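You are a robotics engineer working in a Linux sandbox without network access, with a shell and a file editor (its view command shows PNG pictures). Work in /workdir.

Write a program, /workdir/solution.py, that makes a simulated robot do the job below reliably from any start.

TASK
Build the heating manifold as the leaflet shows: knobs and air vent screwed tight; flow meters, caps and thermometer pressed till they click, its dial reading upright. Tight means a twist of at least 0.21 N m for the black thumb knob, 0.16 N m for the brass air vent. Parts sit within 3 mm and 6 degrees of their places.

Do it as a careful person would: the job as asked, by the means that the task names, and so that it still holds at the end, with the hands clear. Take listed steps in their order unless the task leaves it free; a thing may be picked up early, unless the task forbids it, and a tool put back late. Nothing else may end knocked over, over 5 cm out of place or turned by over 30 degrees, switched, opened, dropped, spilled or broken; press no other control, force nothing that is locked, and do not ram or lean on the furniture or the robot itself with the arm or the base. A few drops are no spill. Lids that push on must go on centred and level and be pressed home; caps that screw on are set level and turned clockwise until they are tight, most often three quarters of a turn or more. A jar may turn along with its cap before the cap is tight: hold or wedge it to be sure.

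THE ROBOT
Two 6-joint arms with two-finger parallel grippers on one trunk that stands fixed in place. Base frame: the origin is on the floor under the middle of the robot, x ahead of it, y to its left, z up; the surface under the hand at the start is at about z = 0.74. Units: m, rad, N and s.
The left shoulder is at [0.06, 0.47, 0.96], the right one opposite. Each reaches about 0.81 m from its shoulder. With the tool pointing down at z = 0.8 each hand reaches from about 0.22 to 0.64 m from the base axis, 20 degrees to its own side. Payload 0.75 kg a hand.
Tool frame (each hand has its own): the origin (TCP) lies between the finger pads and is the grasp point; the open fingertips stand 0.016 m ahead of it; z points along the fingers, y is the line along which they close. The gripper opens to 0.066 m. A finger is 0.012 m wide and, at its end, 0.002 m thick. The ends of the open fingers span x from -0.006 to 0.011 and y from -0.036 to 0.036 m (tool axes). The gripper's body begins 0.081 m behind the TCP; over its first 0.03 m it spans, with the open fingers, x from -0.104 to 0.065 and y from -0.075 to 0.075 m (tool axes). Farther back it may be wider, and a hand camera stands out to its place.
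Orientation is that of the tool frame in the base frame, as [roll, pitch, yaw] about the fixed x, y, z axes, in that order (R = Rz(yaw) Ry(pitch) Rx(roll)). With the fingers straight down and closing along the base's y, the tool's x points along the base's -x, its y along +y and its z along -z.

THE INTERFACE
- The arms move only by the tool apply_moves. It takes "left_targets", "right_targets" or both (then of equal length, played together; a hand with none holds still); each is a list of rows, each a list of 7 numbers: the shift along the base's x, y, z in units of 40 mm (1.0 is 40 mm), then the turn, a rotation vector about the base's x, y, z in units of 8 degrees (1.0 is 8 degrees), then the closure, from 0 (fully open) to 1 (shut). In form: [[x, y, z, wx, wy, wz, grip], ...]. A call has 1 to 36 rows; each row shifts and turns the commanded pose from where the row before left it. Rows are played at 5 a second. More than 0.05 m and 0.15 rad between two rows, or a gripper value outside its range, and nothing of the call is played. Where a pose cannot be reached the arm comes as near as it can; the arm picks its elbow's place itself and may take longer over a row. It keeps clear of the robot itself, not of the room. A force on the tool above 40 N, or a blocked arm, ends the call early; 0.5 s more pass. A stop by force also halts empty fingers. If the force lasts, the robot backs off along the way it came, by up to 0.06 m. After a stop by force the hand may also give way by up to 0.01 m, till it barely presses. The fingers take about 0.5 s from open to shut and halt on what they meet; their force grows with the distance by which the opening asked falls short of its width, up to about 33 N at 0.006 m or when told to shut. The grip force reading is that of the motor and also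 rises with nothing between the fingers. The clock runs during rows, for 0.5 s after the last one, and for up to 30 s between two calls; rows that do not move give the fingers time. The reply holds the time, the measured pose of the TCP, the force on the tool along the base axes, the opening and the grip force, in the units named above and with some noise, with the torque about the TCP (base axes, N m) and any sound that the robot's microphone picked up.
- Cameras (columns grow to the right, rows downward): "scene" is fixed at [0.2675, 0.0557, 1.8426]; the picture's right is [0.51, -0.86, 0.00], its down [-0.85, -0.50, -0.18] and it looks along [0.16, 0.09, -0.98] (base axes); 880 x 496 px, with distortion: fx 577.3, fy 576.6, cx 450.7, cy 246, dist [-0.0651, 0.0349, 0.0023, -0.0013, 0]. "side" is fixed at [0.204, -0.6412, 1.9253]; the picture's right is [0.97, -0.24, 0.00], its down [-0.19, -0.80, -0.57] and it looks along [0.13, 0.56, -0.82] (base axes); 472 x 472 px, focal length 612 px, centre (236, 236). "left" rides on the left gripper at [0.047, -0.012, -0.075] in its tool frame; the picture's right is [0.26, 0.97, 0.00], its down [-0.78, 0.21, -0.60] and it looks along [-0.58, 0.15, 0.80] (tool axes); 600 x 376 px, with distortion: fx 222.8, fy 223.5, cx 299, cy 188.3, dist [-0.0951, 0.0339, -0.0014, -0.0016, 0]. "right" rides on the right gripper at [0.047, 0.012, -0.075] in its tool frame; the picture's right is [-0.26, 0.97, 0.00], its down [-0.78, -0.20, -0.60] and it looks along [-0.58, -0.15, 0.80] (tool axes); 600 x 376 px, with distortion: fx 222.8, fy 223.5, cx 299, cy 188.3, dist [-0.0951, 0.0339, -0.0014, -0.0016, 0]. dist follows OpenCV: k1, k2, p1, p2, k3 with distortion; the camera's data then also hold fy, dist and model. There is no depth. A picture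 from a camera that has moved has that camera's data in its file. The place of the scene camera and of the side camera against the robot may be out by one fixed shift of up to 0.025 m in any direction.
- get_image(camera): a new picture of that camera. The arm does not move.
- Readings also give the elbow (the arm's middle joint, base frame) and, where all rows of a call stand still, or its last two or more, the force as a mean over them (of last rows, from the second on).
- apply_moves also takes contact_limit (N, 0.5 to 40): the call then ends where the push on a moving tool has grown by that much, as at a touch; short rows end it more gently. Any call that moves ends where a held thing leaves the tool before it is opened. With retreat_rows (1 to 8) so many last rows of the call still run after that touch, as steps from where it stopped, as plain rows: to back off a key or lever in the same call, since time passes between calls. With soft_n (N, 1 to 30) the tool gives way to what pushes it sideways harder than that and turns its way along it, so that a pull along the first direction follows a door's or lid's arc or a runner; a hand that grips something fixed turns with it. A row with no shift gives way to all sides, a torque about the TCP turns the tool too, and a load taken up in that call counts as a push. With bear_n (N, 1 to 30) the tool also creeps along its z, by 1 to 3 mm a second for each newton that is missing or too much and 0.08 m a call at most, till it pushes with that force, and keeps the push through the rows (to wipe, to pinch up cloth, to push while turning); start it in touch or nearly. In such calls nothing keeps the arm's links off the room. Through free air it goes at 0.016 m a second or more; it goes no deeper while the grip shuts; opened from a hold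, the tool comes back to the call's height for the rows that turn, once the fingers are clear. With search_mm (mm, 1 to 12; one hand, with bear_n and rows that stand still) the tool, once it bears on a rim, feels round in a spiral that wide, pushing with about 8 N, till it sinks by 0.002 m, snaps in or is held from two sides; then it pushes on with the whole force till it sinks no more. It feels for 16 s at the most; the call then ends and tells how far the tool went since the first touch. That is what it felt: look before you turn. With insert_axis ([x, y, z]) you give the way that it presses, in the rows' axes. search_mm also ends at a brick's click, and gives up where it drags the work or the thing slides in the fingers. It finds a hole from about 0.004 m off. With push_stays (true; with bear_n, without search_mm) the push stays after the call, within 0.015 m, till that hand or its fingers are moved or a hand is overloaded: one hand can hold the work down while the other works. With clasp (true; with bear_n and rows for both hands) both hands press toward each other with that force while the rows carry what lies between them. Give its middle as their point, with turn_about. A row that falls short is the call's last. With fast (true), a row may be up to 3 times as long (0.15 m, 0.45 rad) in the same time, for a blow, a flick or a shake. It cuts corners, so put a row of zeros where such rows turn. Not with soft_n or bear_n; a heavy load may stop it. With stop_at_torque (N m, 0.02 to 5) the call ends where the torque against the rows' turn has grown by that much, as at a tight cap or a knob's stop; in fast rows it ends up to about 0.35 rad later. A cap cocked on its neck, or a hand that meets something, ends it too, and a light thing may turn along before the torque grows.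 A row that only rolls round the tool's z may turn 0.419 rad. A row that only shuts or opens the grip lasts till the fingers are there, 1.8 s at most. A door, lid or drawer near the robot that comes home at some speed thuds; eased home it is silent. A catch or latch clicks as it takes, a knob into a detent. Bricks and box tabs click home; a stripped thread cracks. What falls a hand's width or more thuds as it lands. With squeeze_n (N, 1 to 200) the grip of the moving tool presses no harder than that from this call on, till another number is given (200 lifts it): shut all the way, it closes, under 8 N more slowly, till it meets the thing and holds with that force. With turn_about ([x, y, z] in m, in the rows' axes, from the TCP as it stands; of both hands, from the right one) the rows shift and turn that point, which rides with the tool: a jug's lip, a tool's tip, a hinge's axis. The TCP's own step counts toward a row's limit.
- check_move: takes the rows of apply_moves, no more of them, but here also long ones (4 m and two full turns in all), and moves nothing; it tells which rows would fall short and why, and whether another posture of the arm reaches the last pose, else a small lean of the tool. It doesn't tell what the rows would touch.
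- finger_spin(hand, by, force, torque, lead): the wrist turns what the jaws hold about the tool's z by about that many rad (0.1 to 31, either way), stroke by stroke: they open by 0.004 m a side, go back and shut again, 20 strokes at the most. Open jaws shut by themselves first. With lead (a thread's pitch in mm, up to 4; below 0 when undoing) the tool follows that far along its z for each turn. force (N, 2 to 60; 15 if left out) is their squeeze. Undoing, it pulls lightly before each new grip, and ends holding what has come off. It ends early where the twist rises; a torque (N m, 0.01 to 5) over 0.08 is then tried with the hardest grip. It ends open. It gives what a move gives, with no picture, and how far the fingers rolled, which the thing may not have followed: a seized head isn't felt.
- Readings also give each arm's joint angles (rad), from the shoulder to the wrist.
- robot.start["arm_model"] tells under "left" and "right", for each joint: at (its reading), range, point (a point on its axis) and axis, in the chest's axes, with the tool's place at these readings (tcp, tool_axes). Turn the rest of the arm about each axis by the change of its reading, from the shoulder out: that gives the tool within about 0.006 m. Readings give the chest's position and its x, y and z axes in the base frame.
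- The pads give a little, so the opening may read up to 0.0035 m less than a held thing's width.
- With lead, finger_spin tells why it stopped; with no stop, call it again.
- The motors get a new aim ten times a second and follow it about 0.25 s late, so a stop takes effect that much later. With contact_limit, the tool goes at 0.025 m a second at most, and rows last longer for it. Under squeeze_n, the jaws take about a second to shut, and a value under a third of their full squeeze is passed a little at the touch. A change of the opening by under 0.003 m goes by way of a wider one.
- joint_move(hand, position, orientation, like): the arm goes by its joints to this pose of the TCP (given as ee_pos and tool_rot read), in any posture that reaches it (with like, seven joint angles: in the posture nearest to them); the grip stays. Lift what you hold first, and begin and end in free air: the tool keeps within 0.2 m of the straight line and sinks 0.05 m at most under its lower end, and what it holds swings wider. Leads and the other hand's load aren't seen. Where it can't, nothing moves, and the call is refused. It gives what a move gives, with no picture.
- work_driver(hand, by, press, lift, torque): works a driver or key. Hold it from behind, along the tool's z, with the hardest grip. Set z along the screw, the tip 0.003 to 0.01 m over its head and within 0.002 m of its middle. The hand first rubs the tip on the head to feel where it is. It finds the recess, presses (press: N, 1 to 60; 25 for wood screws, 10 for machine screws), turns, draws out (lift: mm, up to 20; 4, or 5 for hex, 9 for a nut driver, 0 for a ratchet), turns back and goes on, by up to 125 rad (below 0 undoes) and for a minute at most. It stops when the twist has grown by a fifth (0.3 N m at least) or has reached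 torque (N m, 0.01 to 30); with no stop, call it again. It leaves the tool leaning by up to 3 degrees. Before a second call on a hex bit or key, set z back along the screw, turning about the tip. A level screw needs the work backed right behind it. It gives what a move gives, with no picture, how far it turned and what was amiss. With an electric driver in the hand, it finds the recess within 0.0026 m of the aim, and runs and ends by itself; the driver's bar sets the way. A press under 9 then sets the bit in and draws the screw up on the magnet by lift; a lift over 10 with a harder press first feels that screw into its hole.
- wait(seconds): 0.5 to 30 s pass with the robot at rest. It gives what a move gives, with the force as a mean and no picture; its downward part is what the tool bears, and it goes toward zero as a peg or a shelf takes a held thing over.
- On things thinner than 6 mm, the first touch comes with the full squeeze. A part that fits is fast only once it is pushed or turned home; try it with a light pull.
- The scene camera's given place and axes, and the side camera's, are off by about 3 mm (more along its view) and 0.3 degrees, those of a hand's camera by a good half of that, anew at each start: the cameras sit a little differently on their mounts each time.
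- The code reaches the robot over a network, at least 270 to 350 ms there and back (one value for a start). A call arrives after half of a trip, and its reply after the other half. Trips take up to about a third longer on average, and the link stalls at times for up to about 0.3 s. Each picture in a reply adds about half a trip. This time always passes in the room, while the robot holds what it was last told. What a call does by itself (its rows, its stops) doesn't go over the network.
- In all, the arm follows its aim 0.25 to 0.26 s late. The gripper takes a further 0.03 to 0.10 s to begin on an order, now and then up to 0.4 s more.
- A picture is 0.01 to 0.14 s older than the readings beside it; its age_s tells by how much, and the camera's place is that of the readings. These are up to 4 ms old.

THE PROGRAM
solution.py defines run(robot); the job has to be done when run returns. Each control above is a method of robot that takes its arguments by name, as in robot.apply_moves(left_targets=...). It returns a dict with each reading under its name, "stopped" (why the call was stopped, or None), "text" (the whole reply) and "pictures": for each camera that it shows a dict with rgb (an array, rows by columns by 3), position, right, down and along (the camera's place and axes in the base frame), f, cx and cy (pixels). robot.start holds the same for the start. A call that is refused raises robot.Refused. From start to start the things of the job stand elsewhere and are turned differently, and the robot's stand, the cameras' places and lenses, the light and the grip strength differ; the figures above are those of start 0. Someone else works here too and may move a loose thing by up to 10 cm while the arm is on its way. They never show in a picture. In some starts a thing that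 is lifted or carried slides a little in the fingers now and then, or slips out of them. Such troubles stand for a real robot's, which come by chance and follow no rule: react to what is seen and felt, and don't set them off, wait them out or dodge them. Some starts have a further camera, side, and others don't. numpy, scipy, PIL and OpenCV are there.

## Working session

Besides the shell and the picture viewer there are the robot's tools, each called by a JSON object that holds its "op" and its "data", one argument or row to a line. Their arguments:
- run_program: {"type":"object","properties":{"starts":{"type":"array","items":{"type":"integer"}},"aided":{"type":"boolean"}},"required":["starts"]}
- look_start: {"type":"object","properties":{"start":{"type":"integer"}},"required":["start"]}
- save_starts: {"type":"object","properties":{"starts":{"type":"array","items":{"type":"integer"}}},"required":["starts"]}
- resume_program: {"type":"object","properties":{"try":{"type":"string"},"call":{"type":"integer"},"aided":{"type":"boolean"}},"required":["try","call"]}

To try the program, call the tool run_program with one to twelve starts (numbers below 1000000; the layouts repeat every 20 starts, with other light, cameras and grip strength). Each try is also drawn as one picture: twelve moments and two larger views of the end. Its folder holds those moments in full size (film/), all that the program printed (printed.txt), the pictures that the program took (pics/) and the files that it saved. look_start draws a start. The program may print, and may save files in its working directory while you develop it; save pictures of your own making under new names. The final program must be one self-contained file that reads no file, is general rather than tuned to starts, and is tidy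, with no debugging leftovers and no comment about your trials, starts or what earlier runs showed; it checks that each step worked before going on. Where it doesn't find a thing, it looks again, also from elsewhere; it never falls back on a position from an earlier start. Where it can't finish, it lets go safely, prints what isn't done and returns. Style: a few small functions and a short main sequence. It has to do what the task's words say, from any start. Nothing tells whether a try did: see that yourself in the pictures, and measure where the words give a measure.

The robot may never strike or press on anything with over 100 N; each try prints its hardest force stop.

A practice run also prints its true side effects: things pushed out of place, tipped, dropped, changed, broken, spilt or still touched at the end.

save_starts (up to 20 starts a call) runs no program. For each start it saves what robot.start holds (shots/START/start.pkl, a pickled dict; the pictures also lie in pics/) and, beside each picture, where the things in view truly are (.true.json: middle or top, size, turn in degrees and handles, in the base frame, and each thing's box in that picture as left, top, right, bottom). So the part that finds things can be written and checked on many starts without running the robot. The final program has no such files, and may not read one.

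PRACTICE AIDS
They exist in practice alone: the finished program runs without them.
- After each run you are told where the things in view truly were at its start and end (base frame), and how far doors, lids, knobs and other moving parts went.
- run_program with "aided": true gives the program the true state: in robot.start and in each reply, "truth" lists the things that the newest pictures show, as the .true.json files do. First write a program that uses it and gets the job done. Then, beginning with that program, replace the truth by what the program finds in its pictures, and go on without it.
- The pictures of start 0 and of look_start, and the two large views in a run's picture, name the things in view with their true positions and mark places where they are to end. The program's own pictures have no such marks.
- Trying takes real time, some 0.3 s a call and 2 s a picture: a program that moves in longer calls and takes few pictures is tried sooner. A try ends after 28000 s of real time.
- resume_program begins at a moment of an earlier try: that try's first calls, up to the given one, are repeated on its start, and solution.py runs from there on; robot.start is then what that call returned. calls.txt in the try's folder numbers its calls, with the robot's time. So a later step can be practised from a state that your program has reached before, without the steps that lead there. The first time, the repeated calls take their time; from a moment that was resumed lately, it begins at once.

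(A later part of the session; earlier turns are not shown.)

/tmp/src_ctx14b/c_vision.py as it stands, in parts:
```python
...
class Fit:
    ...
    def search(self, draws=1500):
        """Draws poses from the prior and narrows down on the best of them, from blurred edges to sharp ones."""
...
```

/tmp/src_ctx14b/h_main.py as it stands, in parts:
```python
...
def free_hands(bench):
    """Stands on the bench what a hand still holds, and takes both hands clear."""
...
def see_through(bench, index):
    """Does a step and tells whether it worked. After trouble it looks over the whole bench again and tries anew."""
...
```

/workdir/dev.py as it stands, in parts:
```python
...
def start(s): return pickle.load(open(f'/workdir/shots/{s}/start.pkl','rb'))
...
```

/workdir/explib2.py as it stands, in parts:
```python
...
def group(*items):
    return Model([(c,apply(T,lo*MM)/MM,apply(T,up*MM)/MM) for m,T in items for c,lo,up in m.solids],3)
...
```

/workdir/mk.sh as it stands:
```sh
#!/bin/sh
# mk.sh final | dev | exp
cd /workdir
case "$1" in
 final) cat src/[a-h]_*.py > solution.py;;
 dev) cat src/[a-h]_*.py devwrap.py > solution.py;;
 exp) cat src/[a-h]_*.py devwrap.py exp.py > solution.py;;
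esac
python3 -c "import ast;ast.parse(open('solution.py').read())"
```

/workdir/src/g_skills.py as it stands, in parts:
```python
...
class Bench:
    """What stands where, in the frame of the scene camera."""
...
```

```bash
cd /workdir && cat src/d_arm.py && sed -n 1,80p src/f_plan.py
```

```text
# ---------------------------------------------------------------- arms

UPPER_ARM, FOREARM, WRIST_TO_TOOL, ELBOW_CRANK = 0.30586, 0.3, 0.19974, 0.196
JOINT_RANGES = np.array([(-3, -1.8, 0.3, -3, 0.1, -3.02), (3, 1.2, 3, 3, 2.12, 3.02)])
FULL_OPENING, SHOULDER_STRENGTH, BAR_WEIGHT = 66, 14.2, 6.0
GIVE = np.array([4, 4.5, 4, 4, 4, 4]) * 1e-3
FRICTION, TOUCH = 3, 6.5


def about(axis, angles):
    """Rotation matrices about the x (0), y (1) or z (2) axis."""
    matrix = np.zeros(np.shape(angles) + (3, 3))
    i, j = (axis + 1) % 3, (axis + 2) % 3
    matrix[..., axis, axis] = 1
    matrix[..., i, i] = matrix[..., j, j] = np.cos(angles)
    matrix[..., j, i], matrix[..., i, j] = np.sin(angles), -np.sin(angles)
    return matrix


def camera_of(picture):
    axes = np.column_stack([picture["right"], picture["down"], picture["along"]])
    return pose(picture["position"], Rotation.from_matrix(axes).as_rotvec())


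class Linkage:
    """An arm's kinematics, with the errors of its joint readings as far as they have been learned."""

    def __init__(self, start, name):
        geometry = start["arm_model"][name]
        self.side = np.sign(geometry["axis"][0][2])
        self.shoulder = np.add(start["chest position"], geometry["point"][1])
        self.errors, self.payload = np.zeros(15), 0.0
        self.doubt = np.diag(np.square([1 * DEG] * 3 + [2 * DEG] * 3 + [0.25 * DEG] * 6 + [0.015, 0.015, 0.001]))

    def chain(self, joints):
        """Tool poses, joint axes and points on these axes."""
        waist, shoulder, elbow, twist, pitch, roll = np.moveaxis(joints, -1, 0)
        base = about(2, self.side * waist)
        forearm = base @ about(1, shoulder + elbow)
        wrist = forearm @ about(2, self.side * twist)
        tool = np.zeros(waist.shape + (4, 4))
        tool[..., :3, :3] = wrist @ about(1, pitch) @ about(2, self.side * roll)
        middle = self.shoulder + UPPER_ARM * (base @ about(1, shoulder + ELBOW_CRANK))[..., 2]
        end = middle + FOREARM * forearm[..., 2]
        tool[..., :3, 3], tool[..., 3, 3] = end + WRIST_TO_TOOL * tool[..., :3, 2], 1
        axes = [self.side * base[..., 2], base[..., 1], base[..., 1], self.side * forearm[..., 2], wrist[..., 1],
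                self.side * tool[..., :3, 2]]
        return tool, np.stack(axes, -2), np.stack(np.broadcast_arrays(self.shoulder, self.shoulder, middle, end, end, end), -2)

    def unchain(self, tools):
        """Joint angles for tool poses; the elbow is straight where the pose is too far."""
        x, y, z = np.moveaxis(tools[..., :3, 3] - WRIST_TO_TOOL * tools[..., :3, 2] - self.shoulder, -1, 0)
        cosine = (x * x + y * y + z * z - UPPER_ARM ** 2 - FOREARM ** 2) / (2 * UPPER_ARM * FOREARM)
        heading, bend = np.arctan2(y, x), np.arccos(np.clip(cosine, -1, 1))
        upper = np.arctan2(np.hypot(x, y), z) - np.arctan2(FOREARM * np.sin(bend), UPPER_ARM + FOREARM * np.cos(bend))
        hand = about(1, -upper - bend) @ about(2, -heading) @ tools[..., :3, :3]
        return np.stack([self.side * heading, upper - ELBOW_CRANK, bend + ELBOW_CRANK,
                         self.side * np.arctan2(hand[..., 1, 2], hand[..., 0, 2]), np.arccos(np.clip(hand[..., 2, 2], -1, 1)),
                         self.side * np.arctan2(hand[..., 2, 1], -hand[..., 2, 0])], -1)

    def loads(self, joints, payload=None):
        """Rough torques of the weight of the arm and its payload on the joints."""
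        tool, axes, points = self.chain(joints)
        hand = (tool[..., :3, 3] - 0.11 * tool[..., :3, 2] - 0.012 * tool[..., :3, 0])[..., None, :]
        moment = 9 * (hand - points) + 8 * (points[..., 3:4, :] - points)
        moment += (payload or self.payload) * (tool[..., None, :3, 3] - points)
        moment[..., :2, :] += 8 * (points[..., 2:3, :] - self.shoulder)
        return np.cross(axes, moment)[..., 2] * -1

    def give(self, joints):
        """How far each joint yields to a newton that pushes the tool up."""
        tool, axes, points = self.chain(joints)
        return GIVE * np.cross(axes, tool[:3, 3] - points)[:, 2]

    def with_shoulder(self, joints, shoulder):
        """Joint angles that put the tool on the same point with the shoulder at this angle; the hand tilts instead."""
        goal, joints = self.chain(joints)[0][:3, 3], np.r_[joints[0], shoulder, joints[2:]]
        for _ in range(3):
            tool, axes, points = self.chain(joints)
            joints[::2] += np.linalg.solve(np.cross(axes, tool[:3, 3] - points)[::2].T, goal - tool[:3, 3])
        return joints

    def influence(self, joints):
        """How the joints' true angles depend on the first twelve errors: offsets, sag and play."""
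        loads = self.loads(joints)[..., None, :]
        every = np.broadcast_to(np.eye(6), loads.shape[:-2] + (6, 6))
        return np.concatenate([every, (every * loads)[..., 1:5], (every * np.tanh(loads / 0.05))[..., 3:5]], -1)

    def tool_at(self, joints):
        tools = self.chain(joints + self.influence(joints) @ self.errors[:12])[0]
        tools[..., :3, 3] += self.errors[12:]
        return tools

    def joints_for(self, tools):
        tools = np.array(tools)
        tools[..., :3, 3] -= self.errors[12:]
        joints = self.unchain(tools)
        return joints - self.influence(joints - self.errors[:6]) @ self.errors[:12]

    def sensitivity(self, joints, point):
        """The step of a point that rides with the tool, per unit of each error."""
        _, axes, points = self.chain(joints)
        return np.c_[np.r_[np.cross(axes, point - self.errors[12:] - points).T, axes.T] @ self.influence(joints), np.eye(6, 3)]

    def play(self, joints, point):
        """Covariance of such a point's step from what no calibration removes."""
        slopes = self.sensitivity(joints, point)[:, :6] * [0.08, 0.1, 0.1, 0.15, 0.2, 0.15] * DEG
        return slopes @ slopes.T + spread(0.2, 0.2, 0.05, 0.05)

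    def vagueness(self, joints, point):
        """Covariance of the step by which a fixed thing at this point may seem to be off."""
        slopes = self.sensitivity(joints, point)
        return slopes @ self.doubt @ slopes.T + self.play(joints, point)

    def learn(self, joints, truth, fit):
        """Kalman update from a fit of something whose pose is known."""
        slopes = -self.sensitivity(joints, truth[:3, 3])
        weight = fit.information @ np.linalg.inv(np.eye(6) + self.play(joints, truth[:3, 3]) @ fit.information)
        self.doubt = np.linalg.inv(np.linalg.inv(self.doubt) + slopes.T @ weight @ slopes)
        self.errors = self.errors + self.doubt @ slopes.T @ weight @ difference(fit.place, truth)


def eased(count):
    """Shares of the way after each of so many rows, starting and ending gently."""
    share = np.arange(1, count + 1) / count
    return 0.35 * share + 0.65 * share * share * (3 - 2 * share)


def straight(start, goal, pace=0.025):
    """Tool poses, one a row, on the straight way to the goal."""
    step = difference(goal, start)
    count = int(max(np.linalg.norm(step[:3]) / pace, np.linalg.norm(step[3:]) / (3.5 * pace))) + 1
    return np.array([nudged(start, step * share) for share in eased(count)])


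def swing(start, goal):
    """Joint angles, one set a row, on the straight way through joint space."""
    count = int(np.max(np.abs(goal - start) / [0.055, 0.055, 0.07, 0.11, 0.11, 0.11])) + 1
    return start + np.outer(eased(count), goal - start)


class Arm(Linkage):
    """Moves one arm and looks through its camera."""

    def __init__(self, robot, name):
        super().__init__(robot.start, name)
        self.robot, self.name = robot, name
        self.slack, self.gap, self.clicked = 0.0, FULL_OPENING, False
        self.move, self.held, self.mishaps = None, None, []
        self.note(robot.start)
        picture = robot.start["pictures"][name]
        self.lens = self.mount = inverse(self.chain(self.joints)[0]) @ camera_of(picture)
        self.lens_doubt = spread(1.7, 1.7, 0.15, 0.15)
        self.find_fingers(picture)

    def note(self, reply):
        self.clicked |= "snap" in reply.get("text", "")
        turn = Rotation.from_euler("xyz", reply[self.name + "_tool_rot"]).as_rotvec()
        self.joints = self.unchain(pose(reply[self.name + "_ee_pos"], turn))
        self.opening = reply[self.name + "_gripper_width"] / MM
        self.push, self.twist = reply[self.name + "_ft_force"][2], reply[self.name + "_moment"][2]
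        return reply

    @property
    def tool(self):
        return self.tool_at(self.joints)

    @property
    def holds(self):
        return bool(self.move) and abs(self.opening - self.move.width) < 4.5

    def find_fingers(self, picture):
        """Learns how the camera sits on the gripper from a picture of the open fingers."""
        fit = Fit(View(picture, self.lens), finger_model(FULL_OPENING), np.eye(4), self.lens_doubt)
        if fit.score > 0.25:
            self.lens = inverse(fit.place) @ self.lens
            self.lens_doubt = np.linalg.inv(np.linalg.inv(self.lens_doubt) + 0.1 * fit.information)

    def look(self):
        picture = self.robot.get_image(camera=self.name)["pictures"][self.name]
        self.joints = self.unchain(camera_of(picture) @ inverse(self.mount))
        return self.view(picture, self.joints)

    def view(self, picture, joints):
        """A picture, seen from where the camera is now believed to have been."""
        tool = self.tool_at(joints)
        return View(picture, tool @ self.lens, [(finger_model(round(self.opening), True), tool)])

    def play_rows(self, steps, **options):
        """Plays the steps; tells whether a limit on the torque ended them. Any other stop is trouble."""
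        closure = float(np.clip(1 - self.gap / FULL_OPENING, 0, 1))
        rows = [[*map(float, step[:3] / 0.04), *map(float, step[3:] / (8 * DEG)), closure] for step in steps]
        for first in range(0, len(rows), 36):
            stop = self.note(self.robot.apply_moves(**{self.name + "_targets": rows[first:first + 36]}, **options))["stopped"]
            if stop:
                self.slack = 0.0
                if "torque grew" in stop:
                    return True
                raise Trouble(stop)
        return False

    def steer(self, path, still=2, **options):
        """Shifts the arm's aim by the steps from each set of joint angles to the next."""
        tools, steps = self.chain(np.array(path))[0], []
        for start, end in zip(tools, tools[1:]):
            step = difference(end, start)
            count = int(max(np.linalg.norm(step[:3]) / 0.049, np.linalg.norm(step[3:]) / 0.148)) + 1
            steps += [step / count] * count
        return self.play_rows(steps + [np.zeros(6)] * still, **options)

    def follow(self, path, still=1, **options):
        """Steers through joint angles, leading the shoulder by what its friction holds back.

        Far out, the shoulder is too weak to rise with a bar in the hand; there the other joints stand in for it.
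        """
        aims = [self.joints]
        for aim in path:
            highest = min(aims[-1][1] - 0.07 * (abs(self.loads(aims[-1])[1]) < SHOULDER_STRENGTH), aim[1] + 0.25)
            aims.append(np.clip(self.with_shoulder(aim, highest) if self.payload and aim[1] < highest else aim, *JOINT_RANGES))
        aims = np.array(aims)
        for aim, turn, load in zip(aims, np.diff(aims[:, 1], prepend=aims[0, 1]), np.abs(self.loads(aims)[:, 1])):
            band = 0.001 + 0.0015 * load
            self.slack = np.clip(self.slack + 3 * turn, -band, band)
            aim[1] += self.slack
        return self.steer(aims, still, **options)

    def slide(self, goal, pace=0.025, **options):
        """Moves the tool straight to the goal."""
        return self.follow(self.joints_for(straight(self.tool, goal, pace)), **options)

    def miss(self, goal, point):
        """The step that a point, given in the tool's frame, still lacks."""
        return lever(goal[:3, :3] @ point) @ difference(goal, self.tool)

    def creep(self, goal, point, pace=0.01, **options):
        """Brings the point to its place, never upwards. The wrist, which has least friction, makes up small misses."""
        tool, miss = self.tool, self.miss(goal, point)
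        reach = tool[:3, :3] @ (point + (0, 0, WRIST_TO_TOOL))
        sweep = lever(reach)[:3, 3:]
        turn = np.r_[np.linalg.solve(sweep[:2, :2], miss[:2] - sweep[:2, 2] * miss[5]), miss[5]]
        if np.linalg.norm(turn - miss[3:]) > 1.3 * DEG:
            return self.slide(raised(goal, -max(miss[2], 0)), pace, **options)
        step = lever(tool[:3, 2] * WRIST_TO_TOOL) @ np.r_[0, 0, min(miss[2] - sweep[2] @ turn, 0), turn]
        return self.slide(nudged(tool, step), pace, **options)

    def relief(self, push=0.0):
        """The turn of the joints that takes back all but so many newtons of the push on what the tool rests on."""
        return self.give(self.joints) * (self.push - FRICTION - push)

    def ease(self):
        """Takes back the push on what the tool rests on; tells whether there was any."""
        touches = self.push > TOUCH
        if touches:
            self.steer([self.joints, self.joints + self.relief()])
        return touches

    def wriggle(self, radius):
        """Leads the hand round a circle under a light push. The shoulder, which has most friction, takes no part."""
        rows, relief = np.arange(1, 15), self.relief(3.5 - self.payload)
        spots = radius * np.interp(rows, (0, 2, 12, 14), (0, 1, 1, 0)) * np.exp(1j * rows * 45 * DEG)
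        aims = self.joints_for([pose((spot.real, spot.imag, 0)) @ self.tool for spot in spots])
        self.steer([self.joints] + [self.with_shoulder(aim, self.joints[1]) + relief for aim in aims])

    def settle(self, goal, point, across=0.6, upward=2.5, tries=6):
        """Creeps to the goal until the point lies within so many millimetres of its place.

        From too low it comes down anew; where it touches something it stays just above that.
        """
        for attempt in range(tries + 1):
            if self.push > TOUCH:
                goal = raised(goal, MM - min(self.miss(goal, point)[2], 0))
                self.follow([self.joints_for(raised(self.tool, MM)) + self.relief()], still=2)
            miss = self.miss(goal, point)
            if np.hypot(*miss[:2]) < across * MM and abs(miss[2]) < upward * MM and np.linalg.norm(miss[3:]) < 1.6 * DEG:
                return True
            if attempt < tries and miss[2] > upward * MM:
                self.slide(raised(goal, 0.035), still=2)
                self.slide(raised(goal, 0.012), 0.015)
                self.creep(raised(goal, min(0.7 * miss[2], 0.007)), point)
            elif attempt < tries:
                self.creep(goal, point)
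        return False

    def set_fingers(self, gap, **options):
        self.gap = gap
        self.play_rows([np.zeros(6)], **options)


# ---------------------------------------------------------------- planning

# The leaflet's steps: the part, what it goes on and where (mm), and three heights above that place: where the
# part first meets its mate, where it has surely entered, and where it rests before it is pressed or screwed home.
Step = collections.namedtuple("Step", "kind base seat mouth within rest")
STEPS = [*(Step(kind, "plate", (x, 0, SADDLE_TOP), 12, 3.5, -2) for kind, x in zip(BARS, (SLOT, -SLOT))),
         *(Step("bridge", "plate", (0, y, 47), 22, 2.7, -1) for y in (SADDLE, -SADDLE)),
         *(Step("knob", "plate", (0, y, 62), 14, 10, 4) for y in (SADDLE, -SADDLE)),
         Step("vent", "supply bar", (0, PORTS[4], 32), 12, 7, 3),
         *(Step("flow meter", "supply bar", (0, y, 31), 13, 8, 1) for y in PORTS[3::-1]),
         *(Step("insert", "return bar", (0, y, 31), 13, 7.5, 2) for y in PORTS[3::-1]),
         *(Step("cap", "return bar", (0, y, 30.5), 30, 18, 1) for y in PORTS[3::-1]),
         Step("thermometer", "return bar", (0, PORTS[4], 31), 13, 8, 1)]
TORQUES, LEAST_TWIST, AMPLE_TWIST = {"knob": 0.28, "vent": 0.22}, 0.35, 0.45
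CLICKING = ("flow meter", "cap", "thermometer")

# The ways to hold each part: where the pads go (mm), the opening there, the fingers' tilts, how far they
# stay back, their headings and their sideways leans. A makeshift hold only serves to shift or turn a part.
Hold = collections.namedtuple("Hold", "point width tilts back headings leans makeshift", defaults=(0, (0,), (0,), False))
ANY, UPRIGHT = range(0, 360, 10), (-10, 0, 10, 18, 25, 31, 36, 41, 45, 49)
STEEP, ACROSS = (-56, -50, -44, 44, 50, 56, 62), (-115, -90, -65, 65, 90, 115)
FROM_BELOW = (-143, -137, -131, -125, 137, 143, 149, 165, 180)


def makeshift(tilts, *stations):
    """Holds on a part that has fallen over, each at a height along its axis and with an opening."""
    return [Hold((0, 0, height), width, tilts, back, makeshift=True) for height, width, back in stations]


def endwise(length):
    """The hold from end to end, for a part that has rolled against something."""
    return Hold((0, 0, length / 2), length, (0,), 4, leans=(-90, 90), makeshift=True)


HOLDS = {
    **dict.fromkeys(BARS, [Hold((0, 0, 42), 21, UPRIGHT[:9], headings=range(0, 360, 30))]),
    "rolled bar": [Hold((0, 0, 42), 21, range(-90, 91, 10), 3.5, range(0, 360, 12)),
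                   Hold((-28, 0, 15), 18, range(0, 181, 10), 2, leans=range(0, 360, 12), makeshift=True)],
    "bridge": [Hold((0, 0, 13.5), 20, UPRIGHT), Hold((0, 0, 19.5), 20, UPRIGHT[:8:2], makeshift=True),
               *(Hold((x, 0, 13.5), 20, UPRIGHT[1:8:2], makeshift=True) for x in (-38, -22, 22, 38)),
               Hold((0, 0, 15), 20, (0, 18), leans=(-20, -10, 10, 20), makeshift=True), *makeshift(FROM_BELOW, (7.5, 20, 4)),
               Hold((0, 0, 11), 8, (-41, -36, -31, 0, 36, 41, 45, 49), 4, leans=(90,), makeshift=True)],
    "knob": [Hold((0, 0, 16), 29, UPRIGHT), Hold((0, 0, 12), 29, STEEP, 4.5), Hold((0, 0, 20), 29, UPRIGHT, makeshift=True),
             *makeshift(ACROSS, (12, 29, 3)), *makeshift(FROM_BELOW, (9, 29, 4)), endwise(18)],
    "vent": [Hold((0, 0, 48), 29, UPRIGHT), Hold((0, 0, 44), 29, STEEP, 4.5), *makeshift(FROM_BELOW, (32, 29, 4.5)),
             *makeshift(ACROSS, (33, 29, 3), (33, 28, 11), (14, 18, 3), (6, 10, 4))],
    "flow meter": [Hold((0, 0, 29), 19, UPRIGHT), Hold((0, 0, 46), 15, UPRIGHT), Hold((0, 0, 46), 15, STEEP, 4.5),
                   *makeshift(ACROSS, (22, 19, 4), (42, 15, 5)), endwise(58)],
    "insert": [Hold((0, 0, 25), 18, UPRIGHT), Hold((0, 0, 18), 18, STEEP, 4.5), *makeshift(ACROSS, (17, 18, 4.5)),
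               *makeshift(FROM_BELOW, (14, 18, 4)), endwise(27)],
    "cap": [Hold((0, 0, 28), 28, UPRIGHT), Hold((0, 0, 33), 28, UPRIGHT[7:]), Hold((0, 0, 25), 28, STEEP, 4.5),
            *makeshift(ACROSS, (18, 28, 3)), *makeshift(FROM_BELOW, (16, 28, 4.5), (7, 28, 2)), endwise(35)],
    "thermometer": [Hold((0, 0, 29), 35, UPRIGHT, headings=range(0, 360, 15))],
    "fallen thermometer": [*makeshift(UPRIGHT + STEEP + ACROSS, (27, 35, 4)),
                           *makeshift(FROM_BELOW, (24.5, 35, 4), (12, 13, 3))],
}
PAD, GAP = np.array([3.5, 0, 8]) * MM, 10
JOINT_LIMITS = np.array([(-1.5, -1.6, 0.42, -2.4, 0.18, -2.98), (1.7, 1.2, 2.9, 2.4, 2.12, 2.98)])
MARGINS, CROWDING = (0, 1, 2, 5), np.array([np.inf, 4, 1.2, 0.3, 0])

Move = collections.namedtuple("Move", "cost thing router arm grip width direct")


def grasp(point, heading, tilt, back=0, lean=0):
    """The tool's pose with the pads at a point (mm), or so far back from it, tilted towards the heading."""
    tool = np.eye(4)
    tool[:3, :3] = about(2, heading * DEG) @ about(0, lean * DEG) @ about(1, np.pi - tilt * DEG)
    tool[:3, 3] = np.array(point) * MM - tool[:3, :3] @ (PAD + (0, 0, back * MM))
    return tool


def turns(angles):
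    return np.array([pose(turn=(0, 0, angle * DEG)) for angle in angles])


def symmetries(kind):
    return turns((0, 180) if kind == "bridge" else (0,) if kind in (*BARS, "rolled bar", "thermometer") else ANY)
```

```bash
cd /workdir && ls runs | tail -12 && head -c 1500 runs/041_start280/calls.txt && grep -n -i "force\|stop" runs/041_start280/calls.txt | grep -v stop_at_torque | head -10 | cut -c1-300; cat runs/041_start280/printed.txt; cat runs/041_start284/printed.txt; cat runs/041_start290/printed.txt; cat pp.py; cat ll
```

```text
039_start1313
039_start1321
040_start263
040_start271
040_start278
041_start280
041_start284
041_start285
041_start287
041_start290
041_start293
041_start296
1 6.9 s apply_moves
2 13.9 s apply_moves
3 14.2 s get_image
4 22.7 s apply_moves
5 23.0 s get_image
6 27.4 s apply_moves
7 27.7 s get_image
8 33.1 s apply_moves
9 33.4 s get_image
10 40.2 s apply_moves
11 40.5 s get_image
12 44.8 s apply_moves
13 45.2 s get_image
14 49.1 s apply_moves
15 49.4 s get_image
16 54.8 s apply_moves
17 55.2 s get_image
18 61.8 s apply_moves
19 68.2 s apply_moves
20 68.6 s get_image
21 73.8 s apply_moves
22 74.1 s get_image
23 79.5 s apply_moves
24 79.8 s get_image
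25 84.9 s apply_moves
26 85.2 s get_image
27 88.7 s apply_moves
28 89.0 s get_image
29 92.5 s apply_moves
30 92.8 s get_image
31 97.3 s apply_moves
32 97.6 s get_image
33 101.2 s apply_moves
34 101.5 s get_image
35 105.5 s apply_moves
36 105.8 s get_image
37 112.3 s apply_moves
38 149.8 s apply_moves
39 150.1 s get_image
40 151.6 s apply_moves
41 153.2 s apply_moves
42 153.5 s get_image
43 155.4 s apply_moves
44 156.7 s apply_moves
45 158.0 s apply_moves
46 159.8 s apply_moves
47 162.0 s apply_moves
48 162.4 s get_image
49 170.9 s apply_moves
50 171.3 s get_image
51 173.4 s apply_moves
52 174.6 s apply_moves
53 176.2 s apply_moves
54 177.7 s apply_moves
55 179.1 s apply_moves
56 180.5 s apply_moves
57 182.2 s apply_moves
58 183.7 s apply_moves
59 185.1 s apply_moves
60 186.5 s apply_moves
61 188.0 s apply_moves
62 189.1 s apply_moves
63 191.0 s apply_moves
64 191.3 s get_image
65 199.0 s apply_moves
66 199.3 s get_image
67 201.4 s apply_moves
68 203.0 s apply_moves
69 203.4 s get_image
70 Step 6, knob: stopped in row 8 (right hand): the force on the tool passed its limit at 40 N (the readings are from after the stop); the commanded pose is now the measured one
Step 6, knob: stopped in row 3 (right hand): the force on the tool passed its limit at 40 N (the readings are from after the stop); the commanded pose is now the measured one
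The manifold is built.
Step 7, vent: stopped in row 6 (right hand): the force on the tool passed its limit at 40 N (the readings are from after the stop); the commanded pose is now the measured one
Step 15, insert: the insert slipped
The manifold is built.
Step 3, bridge: the bridge is not where it was
Step 3, bridge: the bridge does not sit in its place
Step 3, bridge: the bridge does not go in
Step 3, bridge: the bridge does not sit in its place
Step 3, bridge: no way to take the bridge
Step 3, bridge: the fingers missed the bridge
Step 3, bridge: no way to take the bridge
Step 3, bridge: no way to take the bridge
Not done: bridge, bridge, knob, knob, vent, flow meter, flow meter, flow meter, flow meter, insert, insert, insert, insert, cap, cap, cap, cap, thermometer
# python3 pp.py RUNFOLDER cols scale n n n ... -> v/a.png
import sys,glob,cv2,numpy as np
f,cols,sc=sys.argv[1],int(sys.argv[2]),float(sys.argv[3]);ims=[]
for n in sys.argv[4:]:
    p=glob.glob('runs/%s/pics/%03d_*.png'%(f,int(n)))[0];im=cv2.resize(cv2.imread(p),(int(600*sc),int(376*sc)),interpolation=cv2.INTER_AREA);cv2.putText(im,n,(5,18),0,.6,(0,255,255),2);ims.append(im)
while len(ims)%cols: ims.append(0*ims[0])
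cv2.imwrite('v/a.png',np.vstack([np.hstack(ims[i:i+cols]) for i in range(0,len(ims),cols)]))
#!/bin/sh
# ll RUN START from-call to-call [width]
awk -v a=$3 -v b=$4 '$1+0>=a && $1+0<=b' /workdir/runs/$1_start$2/log.txt | sed -E 's/^ *([0-9]+) +[0-9]+ +/\1 /; s/ +/ /g; s/-0\.0/0/g; s/\.0([] |)])/\1/g; s/\(0 0 0\|0 0 y0\)//; s/\|0 0 y/ y/g; s/; the commanded pose is now the measured one//; s/\(the readings are from after the stop\)//' | cut -c1-${5:-140}
```

```bash
cd /workdir && cp exp.py exp_drops.py && cat > exp.py <<'EOF'

import re
N=int(re.search(r'start(\d+)',os.getcwd()).group(1))
LIMIT={290:4,280:6,284:7}.get(N,7)
TRIES_PER_STEP=4
def MAIN(robot):
    bench=Bench(robot)
    for i in range(LIMIT):
        if not see_through(bench,i): print('FAILED',i);return
    free_hands(bench);print('done to',LIMIT)
EOF
sh mk.sh exp
```

```text
(no output)
```

{"op": "run_program", "data": {
  "starts": [290,280,284]
}}

```text
start 290: the program ran to its end; ended at 626 s after 254 calls; force stops 0; side effects: none; picture: runs/042_start290/film.png
truly, at the start (base frame, m): red-banded supply bar middle [0.336, 0.05, 0.762], turned -90.0 degrees; blue-banded return bar middle [0.269, 0.051, 0.762], turned 92.0 degrees; clamp bridge middle [0.312, -0.232, 0.747], turned 2.0 degrees; clamp bridge middle [0.329, -0.129, 0.747], turned 104.0 degrees; brass valve insert middle [0.389, 0.133, 0.754], turned -128.0 degrees; brass valve insert middle [0.324, 0.455, 0.754], turned 49.0 degrees; brass valve insert middle [0.57, 0.193, 0.754], turned 148.0 degrees; brass valve insert middle [0.61, 0.252, 0.754], turned 126.0 degrees; black thumb knob middle [0.386, -0.186, 0.749], turned 23.0 degrees; black thumb knob middle [0.45, -0.143, 0.749], turned 3.0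 degrees; flow meter middle [0.481, 0.425, 0.769], turned 29.0 degrees; blue valve cap middle [0.592, -0.008, 0.757], turned -1.0 degrees; flow meter middle [0.228, 0.407, 0.769], turned 124.0 degrees; blue valve cap middle [0.592, -0.315, 0.757], turned -171.0 degrees; flow meter middle [0.257, 0.4, 0.75], turned 170.0 degrees; blue valve cap middle [0.45, -0.199, 0.757], turned -180.0 degrees
truly, at the end (base frame, m): red-banded supply bar middle [0.506, 0.051, 0.786], turned -90.0 degrees; blue-banded return bar middle [0.432, 0.05, 0.786], turned -90.0 degrees; clamp bridge middle [0.476, -0.072, 0.794], turned 90.0 degrees; clamp bridge middle [0.477, 0.172, 0.794], turned 90.0 degrees; brass valve insert middle [0.389, 0.133, 0.754], turned -128.0 degrees; brass valve insert middle [0.324, 0.455, 0.754], turned 49.0 degrees; brass valve insert middle [0.57, 0.193, 0.754], turned 148.0 degrees; brass valve insert middle [0.61, 0.252, 0.754], turned 126.0 degrees; black thumb knob middle [0.386, -0.186, 0.749], turned 23.0 degrees; black thumb knob middle [0.45, -0.143, 0.749], turned 3.0 degrees; flow meter middle [0.481, 0.425, 0.769], turned 29.0 degrees; blue valve cap middle [0.595, -0.172, 0.757], turned 21.0 degrees; flow meter middle [0.228, 0.407, 0.769], turned 124.0 degrees; blue valve cap middle [0.592, -0.315, 0.757], turned -171.0 degrees; flow meter middle [0.257, 0.4, 0.75], turned 170.0 degrees; blue valve cap middle [0.45, -0.199, 0.757], turned -180.0 degrees
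Step 3, bridge: the bridge is not where it was
done to 4
calls 254 clock 626 real 516 cpu 97 rss 267

start 280: the program ran to its end; ended at 1190 s after 453 calls; force stops 0; side effects: none; picture: runs/042_start280/film.png
truly, at the start (base frame, m): red-banded supply bar middle [0.374, 0.113, 0.762], turned -92.0 degrees; blue-banded return bar middle [0.29, 0.049, 0.762], turned -86.0 degrees; clamp bridge middle [0.331, -0.21, 0.747], turned 17.0 degrees; clamp bridge middle [0.5, -0.119, 0.747], turned 98.0 degrees; brass valve insert middle [0.367, 0.492, 0.754], turned -83.0 degrees; brass valve insert middle [0.518, 0.265, 0.754], turned -8.0 degrees; brass valve insert middle [0.428, 0.056, 0.754], turned -10.0 degrees; brass valve insert middle [0.468, 0.516, 0.754], turned -95.0 degrees; black thumb knob middle [0.644, -0.203, 0.749], turned 107.0 degrees; black thumb knob middle [0.64, -0.092, 0.749], turned -36.0 degrees; flow meter middle [0.255, 0.349, 0.769], turned 24.0 degrees; blue valve cap middle [0.515, -0.217, 0.757], turned -168.0 degrees; flow meter middle [0.271, 0.276, 0.769], turned 14.0 degrees; blue valve cap middle [0.639, 0.044, 0.757], turned -170.0 degrees; flow meter middle [0.286, 0.43, 0.769], turned -91.0 degrees; blue valve cap middle [0.41, -0.175, 0.757], turned -148.0 degrees
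truly, at the end (base frame, m): red-banded supply bar middle [0.556, 0.1, 0.786], turned -90.0 degrees; blue-banded return bar middle [0.481, 0.101, 0.786], turned -90.0 degrees; clamp bridge middle [0.526, -0.022, 0.795], turned 89.0 degrees; clamp bridge middle [0.525, 0.222, 0.794], turned -91.0 degrees; brass valve insert middle [0.367, 0.492, 0.754], turned -83.0 degrees; brass valve insert middle [0.518, 0.265, 0.754], turned -8.0 degrees; brass valve insert middle [0.428, 0.056, 0.754], turned -10.0 degrees; brass valve insert middle [0.468, 0.516, 0.754], turned -95.0 degrees; black thumb knob middle [0.526, 0.222, 0.811], turned 118.0 degrees; black thumb knob middle [0.632, -0.024, 0.749], turned -31.0 degrees; flow meter middle [0.255, 0.349, 0.769], turned 24.0 degrees; blue valve cap middle [0.515, -0.217, 0.757], turned -168.0 degrees; flow meter middle [0.271, 0.276, 0.769], turned 14.0 degrees; blue valve cap middle [0.432, 0.458, 0.757], turned 112.0 degrees; flow meter middle [0.286, 0.43, 0.769], turned -91.0 degrees; blue valve cap middle [0.41, -0.175, 0.757], turned -148.0 degrees
Step 6, knob: the fingers missed the knob
Step 6, knob: no way to take the knob
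Step 6, knob: no way to take the knob
Step 6, knob: no way to take the knob
FAILED 5
calls 453 clock 1190 real 1060 cpu 140 rss 269

start 284: the program ran to its end; ended at 1684 s after 701 calls; force stops 0; side effects: none; picture: runs/042_start284/film.png
truly, at the start (base frame, m): red-banded supply bar middle [0.314, 0.036, 0.762], turned -90.0 degrees; blue-banded return bar middle [0.246, 0.059, 0.762], turned 91.0 degrees; clamp bridge middle [0.367, -0.154, 0.747], turned 66.0 degrees; clamp bridge middle [0.327, -0.27, 0.747], turned -173.0 degrees; brass valve insert middle [0.59, 0.295, 0.754], turned 33.0 degrees; brass valve insert middle [0.451, 0.457, 0.754], turned -77.0 degrees; brass valve insert middle [0.39, 0.063, 0.754], turned -169.0 degrees; brass valve insert middle [0.585, 0.1, 0.754], turned 66.0 degrees; black thumb knob middle [0.422, -0.269, 0.749], turned -29.0 degrees; black thumb knob middle [0.493, -0.192, 0.749], turned 75.0 degrees; flow meter middle [0.469, 0.379, 0.769], turned 153.0 degrees; blue valve cap middle [0.267, -0.266, 0.757], turned 56.0 degrees; flow meter middle [0.424, 0.409, 0.769], turned 80.0 degrees; blue valve cap middle [0.236, -0.143, 0.757], turned -24.0 degrees; flow meter middle [0.613, 0.427, 0.769], turned 150.0 degrees; blue valve cap middle [0.605, 0.049, 0.757], turned 1.0 degrees
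truly, at the end (base frame, m): red-banded supply bar middle [0.506, 0.051, 0.786], turned -90.0 degrees; blue-banded return bar middle [0.432, 0.051, 0.786], turned -90.0 degrees; clamp bridge middle [0.475, -0.072, 0.794], turned -90.0 degrees; clamp bridge middle [0.476, 0.172, 0.794], turned -90.0 degrees; brass valve insert middle [0.59, 0.295, 0.754], turned 33.0 degrees; brass valve insert middle [0.451, 0.457, 0.754], turned -77.0 degrees; brass valve insert middle [0.39, 0.063, 0.754], turned -169.0 degrees; brass valve insert middle [0.585, 0.1, 0.754], turned 66.0 degrees; black thumb knob middle [0.476, -0.072, 0.811], turned 29.0 degrees; black thumb knob middle [0.476, 0.172, 0.811], turned 66.0 degrees; flow meter middle [0.469, 0.379, 0.769], turned 153.0 degrees; blue valve cap middle [0.267, -0.266, 0.757], turned 56.0 degrees; flow meter middle [0.424, 0.409, 0.769], turned 80.0 degrees; blue valve cap middle [0.236, -0.143, 0.757], turned -24.0 degrees; flow meter middle [0.613, 0.427, 0.769], turned 150.0 degrees; blue valve cap middle [0.605, 0.049, 0.757], turned 1.0 degrees
done to 7
calls 701 clock 1684 real 1649 cpu 88 rss 269
```

```bash
cd /workdir && sh mk.sh final; grep -n "do_step\|TROUBLE" runs/042_start280/log.txt | cut -c1-120; ./ll 042 280 335 460 | head -90
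```

```text
73:  37   111 do_step 0
141:  79   220 do_step 1
184: 105   262 do_step 2
252: 155   374 do_step 3
292: 189   439 do_step 4
447: 330   818 do_step 5
457: 345   850     TROUBLE in shut : the fingers missed the knob
499: 383   960 do_step 5
500: 383   960   TROUBLE in next_move : no way to take the knob
539: 418  1075 do_step 5
540: 418  1075   TROUBLE in next_move : no way to take the knob
579: 453  1190 do_step 5
580: 453  1190   TROUBLE in next_move : no way to take the knob
336 fit#156 knob 0.72/1.00 [-0.6 0.2 -0.2|-0.1 0 0]
344 settle R (630.6 -104.5 763.8|34.7 19 y-149.8) -> False [-0.9 -1.9 -1.7|-0.3 0.7 -0.6]
344 -> (632.9 -103.3 739.4|-0.1 0.2 y0)
345 TROUBLE in shut : the fingers missed the knob
345 free_hands 
347 let_go R 10.2 -> 
348 travel R (9.3 -226.6 1008 y-79) -> [-1.6 -2.5 -17.8|-0.5 -0.3 0.3]
348 survey 5
350 travel R (390.8 -9 918.6|9.6 11.4 y-130) -> [1.2 0.6 13.6|0.7 -0.8 -0.2]
351 fit#157 assembly 0.59/0.90 [0.4 0.2 2.1|0 -0.2 -0.3]
352 travel R (450.1 -48.7 918.6|1.3 14.9 y-95) -> [-0.6 1.1 0.6|-0.3 -1.1 0.1]
353 fit#158 assembly 0.58/0.98 [-1.1 -0.9 -0.6|-0.2 0.1 -0.2]
354 travel R (569.2 -119.1 915|20 0 y180) -> [1.5 -1.7 2.4|1.9 0 -0.2]
355 fit#159 assembly 0.54/0.06 [-1.3 -2.3 -1.9|-0.4 0.1 -0.1]
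356 travel R (460 -309.4 918.7|0 20 y-90) -> [-0.9 3.1 -7.9|-1 -2.2 0.3]
357 fit#160 assembly 0.54/1.00 [-4.5 0.7 -2.5|-0.2 0.3 0.2]
358 travel R (417.6 -205.8 917.3|5 -8.6 y-60) -> [0.2 0.3 -0.5|-0.3 -0.6 -0.6]
359 fit#161 assembly 0.60/0.32 [0 0.1 0.3|0.1 0.1 -0.2]
360 travel R (260 -205.2 917.3|0 -10 y-90) -> [-2.1 0.9 -4.9|0.6 1 -0.2]
361 fit#162 assembly 0.58/0.40 [0.7 3.1 3.1|0.3 -0.3 0.1]
362 travel R (224.8 -60 917.3|-10 0 y180) -> [-0.5 1.7 3.7|2.1 0.2 0.3]
363 fit#163 assembly 0.63/0.38 [1 2.3 3.8|0.2 -0.4 0.1]
364 travel R (9.3 -226.6 1008 y-79) -> [1 0.3 -5.9|0.7 -1.5 -0.2]
365 travel L (391 259.2 918.6|11.4 -9.6 y140) -> [1.5 1.3 5.4|0 -0.4 0]
366 fit#164 assembly 0.58/0.77 [-0.4 -0.4 -0.4|0 -0.2 -0.1]
367 travel L (480 269.4 918.7|0 -20 y90) -> [-0.7 0 2.8|0.3 -1.2 0.1]
368 fit#165 assembly 0.62/1.00 [-1.1 0.7 -0.9|0 0.1 0]
369 travel L (540.5 139.7 918.7|17.2 -9.8 y150) -> [0.1 -0.7 5|-1.6 -0.1 -0.1]
370 fit#166 assembly 0.64/0.58 [0.4 -0.6 0.1|-0.1 -0.3 0]
371 travel L (544.2 392.4 917.3|-8.6 -5 y-150) -> [-0.5 1.8 -3.5|-1.1 -0.2 -0.1]
372 fit#167 assembly 0.77/0.02 [0.3 -0.9 0.6|-0.1 0 0]
373 travel L (502.4 444.2 917.3|-5 -8.6 y-120) -> [-1.3 1.3 -3.7|-0.9 0.4 0.1]
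374 fit#168 assembly 0.00/0.00 [0 0 0|0 0 0]
375 travel L (542.4 441.4 918.3|4.3 2.5 y-150) -> [2.3 -2 1|0.8 -0.4 0.3]
376 fit#169 assembly 0.00/0.00 [0 0 0|0 0 0]
377 travel L (304.2 387.6 917.3|-8.6 5 y150) -> [-0.7 -1.2 -8.8|1 0 -0.3]
378 fit#170 assembly 0.59/0.53 [-0.7 -1.3 0|0 -0.1 -0.2]
379 travel L (262.8 390 918.3|5 0 y180) -> [-0.7 1 -0.3|-0.4 0.2 0]
380 fit#171 assembly 0.00/0.00 [0 0 0|0 0 0]
381 travel L (222.8 290 918.3|5 0 y180) -> [-0.1 -1.7 1.1|-0.6 -0.2 0]
382 fit#172 assembly 0.57/0.31 [1.3 -0.6 1.3|-0.2 -0.1 0]
383 travel L (9.3 226.6 1008 y79) -> [-1.5 -1 0.4|-0.3 -0.6 0.2]
383 found 15 of 15, cpu 17
383 knob(627.1 -36.1 739.9 y0) 0.85
383 -> cpu21
383 do_step 5
383 TROUBLE in next_move : no way to take the knob
383 free_hands 
383 survey 5
385 travel R (390.8 -89 918.6|9.6 11.4 y-130) -> [1 -0.2 8.2|0.6 -0.2 -0.4]
386 fit#173 assembly 0.58/0.90 [0.1 0.7 1.1|0 -0.1 0]
387 travel R (450.1 -128.7 918.6|1.3 14.9 y-95) -> [1.1 0.4 0.8|-0.2 -1.4 0.1]
388 fit#174 assembly 0.58/0.97 [-1.2 -0.3 -0.6|-0.1 0.2 -0.1]
389 travel R (580.6 -190 918.7|20 0 y180) -> [1.8 -1 3.3|1.8 0 -0.1]
390 fit#175 assembly 0.00/0.00 [0 0 0|0 0 0]
391 travel R (460 -389.4 918.7|0 20 y-90) -> [-2.7 1.2 -9.6|-1 -2.2 0.1]
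392 fit#176 assembly 0.54/1.00 [-5.3 0.2 -2.4|0 0.5 0.1]
393 travel R (417.6 -285.8 917.3|5 -8.6 y-60) -> [0.6 1.7 0.6|-0.6 0 -0.6]
394 fit#177 assembly 0.58/0.31 [-0.7 -0.2 -0.8|0 0.2 -0.2]
395 travel R (260 -285.2 917.3|0 -10 y-90) -> [0.2 0.4 -3.3|0.6 0.5 -0.1]
396 fit#178 assembly 0.58/0.42 [0.1 2.1 2.3|0.2 -0.2 0.2]
397 travel R (224.8 -140 917.3|-10 0 y180) -> [-2.1 0.9 2|1.8 0.1 -0.1]
398 fit#179 assembly 0.56/0.19 [-0.1 2.5 2.7|0.2 -0.2 0.2]
399 travel R (9.3 -226.6 1008 y-79) -> [-0.2 0.9 -3.9|0.5 -1.3 0.3]
400 travel L (391 179.2 918.6|11.4 -9.6 y140) -> [2.8 1 5.4|-0.3 -0.4 0.1]
401 fit#180 assembly 0.60/0.83 [0 0.4 0.7|-0.1 -0.2 -0.1]
402 travel L (480 189.4 918.7|0 -20 y90) -> [-2 1.3 3.7|0.6 -1.3 0.3]
403 fit#181 assembly 0.61/0.87 [-0.6 0.9 -0.5|0 0 -0.1]
404 travel L (540.5 59.7 918.7|17.2 -9.8 y150) -> [-1.4 -1.2 6.5|-1.9 -0.1 -0.2]
405 fit#182 assembly 0.64/0.44 [0.4 -0.9 0.5|0.1 -0.3 0.2]
406 travel L (544.2 312.4 917.3|-8.6 -5 y-150) -> [0.9 2.1 -6.5|-1.3 0.1 -0.1]
407 fit#183 assembly 0.66/0.17 [0.7 -1 0.4|-0.1 0 0.2]
408 travel L (502.4 364.2 917.3|-5 -8.6 y-120) -> [0.9 -1.2 -3.5|-0.4 0.4 0.3]
409 fit#184 assembly 0.82/0.01 [-0.7 -0.2 0|0 0.1 0]
410 travel L (542.4 361.4 918.3|4.3 2.5 y-150) -> [0.6 -0.5 1.6|0.8 -0.7 -0.1]
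411 fit#185 assembly 0.73/0.01 [-0.2 -1.5 0.8|-0.1 0 0]
412 travel L (304.2 307.6 917.3|-8.6 5 y150) -> [-0.8 -0.4 -7.2|1.1 0 -0.3]
413 fit#186 assembly 0.59/0.76 [0.4 -0.7 0.5|0 -0.2 -0.2]
414 travel L (262.8 310 918.3|5 0 y180) -> [0.5 -0.4 -0.8|-0.4 0.2 -0.1]
415 fit#187 assembly 0.63/0.19 [0.6 -1 0.8|-0.1 -0.1 0]
416 travel L (222.8 210 918.3|5 0 y180) -> [-2 -0.8 0.8|-0.1 0.2 0.2]
417 fit#188 assembly 0.62/0.53 [1.5 -0.5 1.5|-0.1 -0.2 -0.1]
418 travel L (9.3 226.6 1008 y79) -> [-0.3 -0.8 -1.4|-0.3 -0.5 0.1]
418 found 15 of 15, cpu 17
418 -> cpu21
418 do_step 5
418 TROUBLE in next_move : no way to take the knob
418 free_hands 
418 survey 5
420 travel R (415.8 -49 918.6|9.6 11.4 y-130) -> [2 0.8 11.9|0.8 -0.5 -0.4]
```

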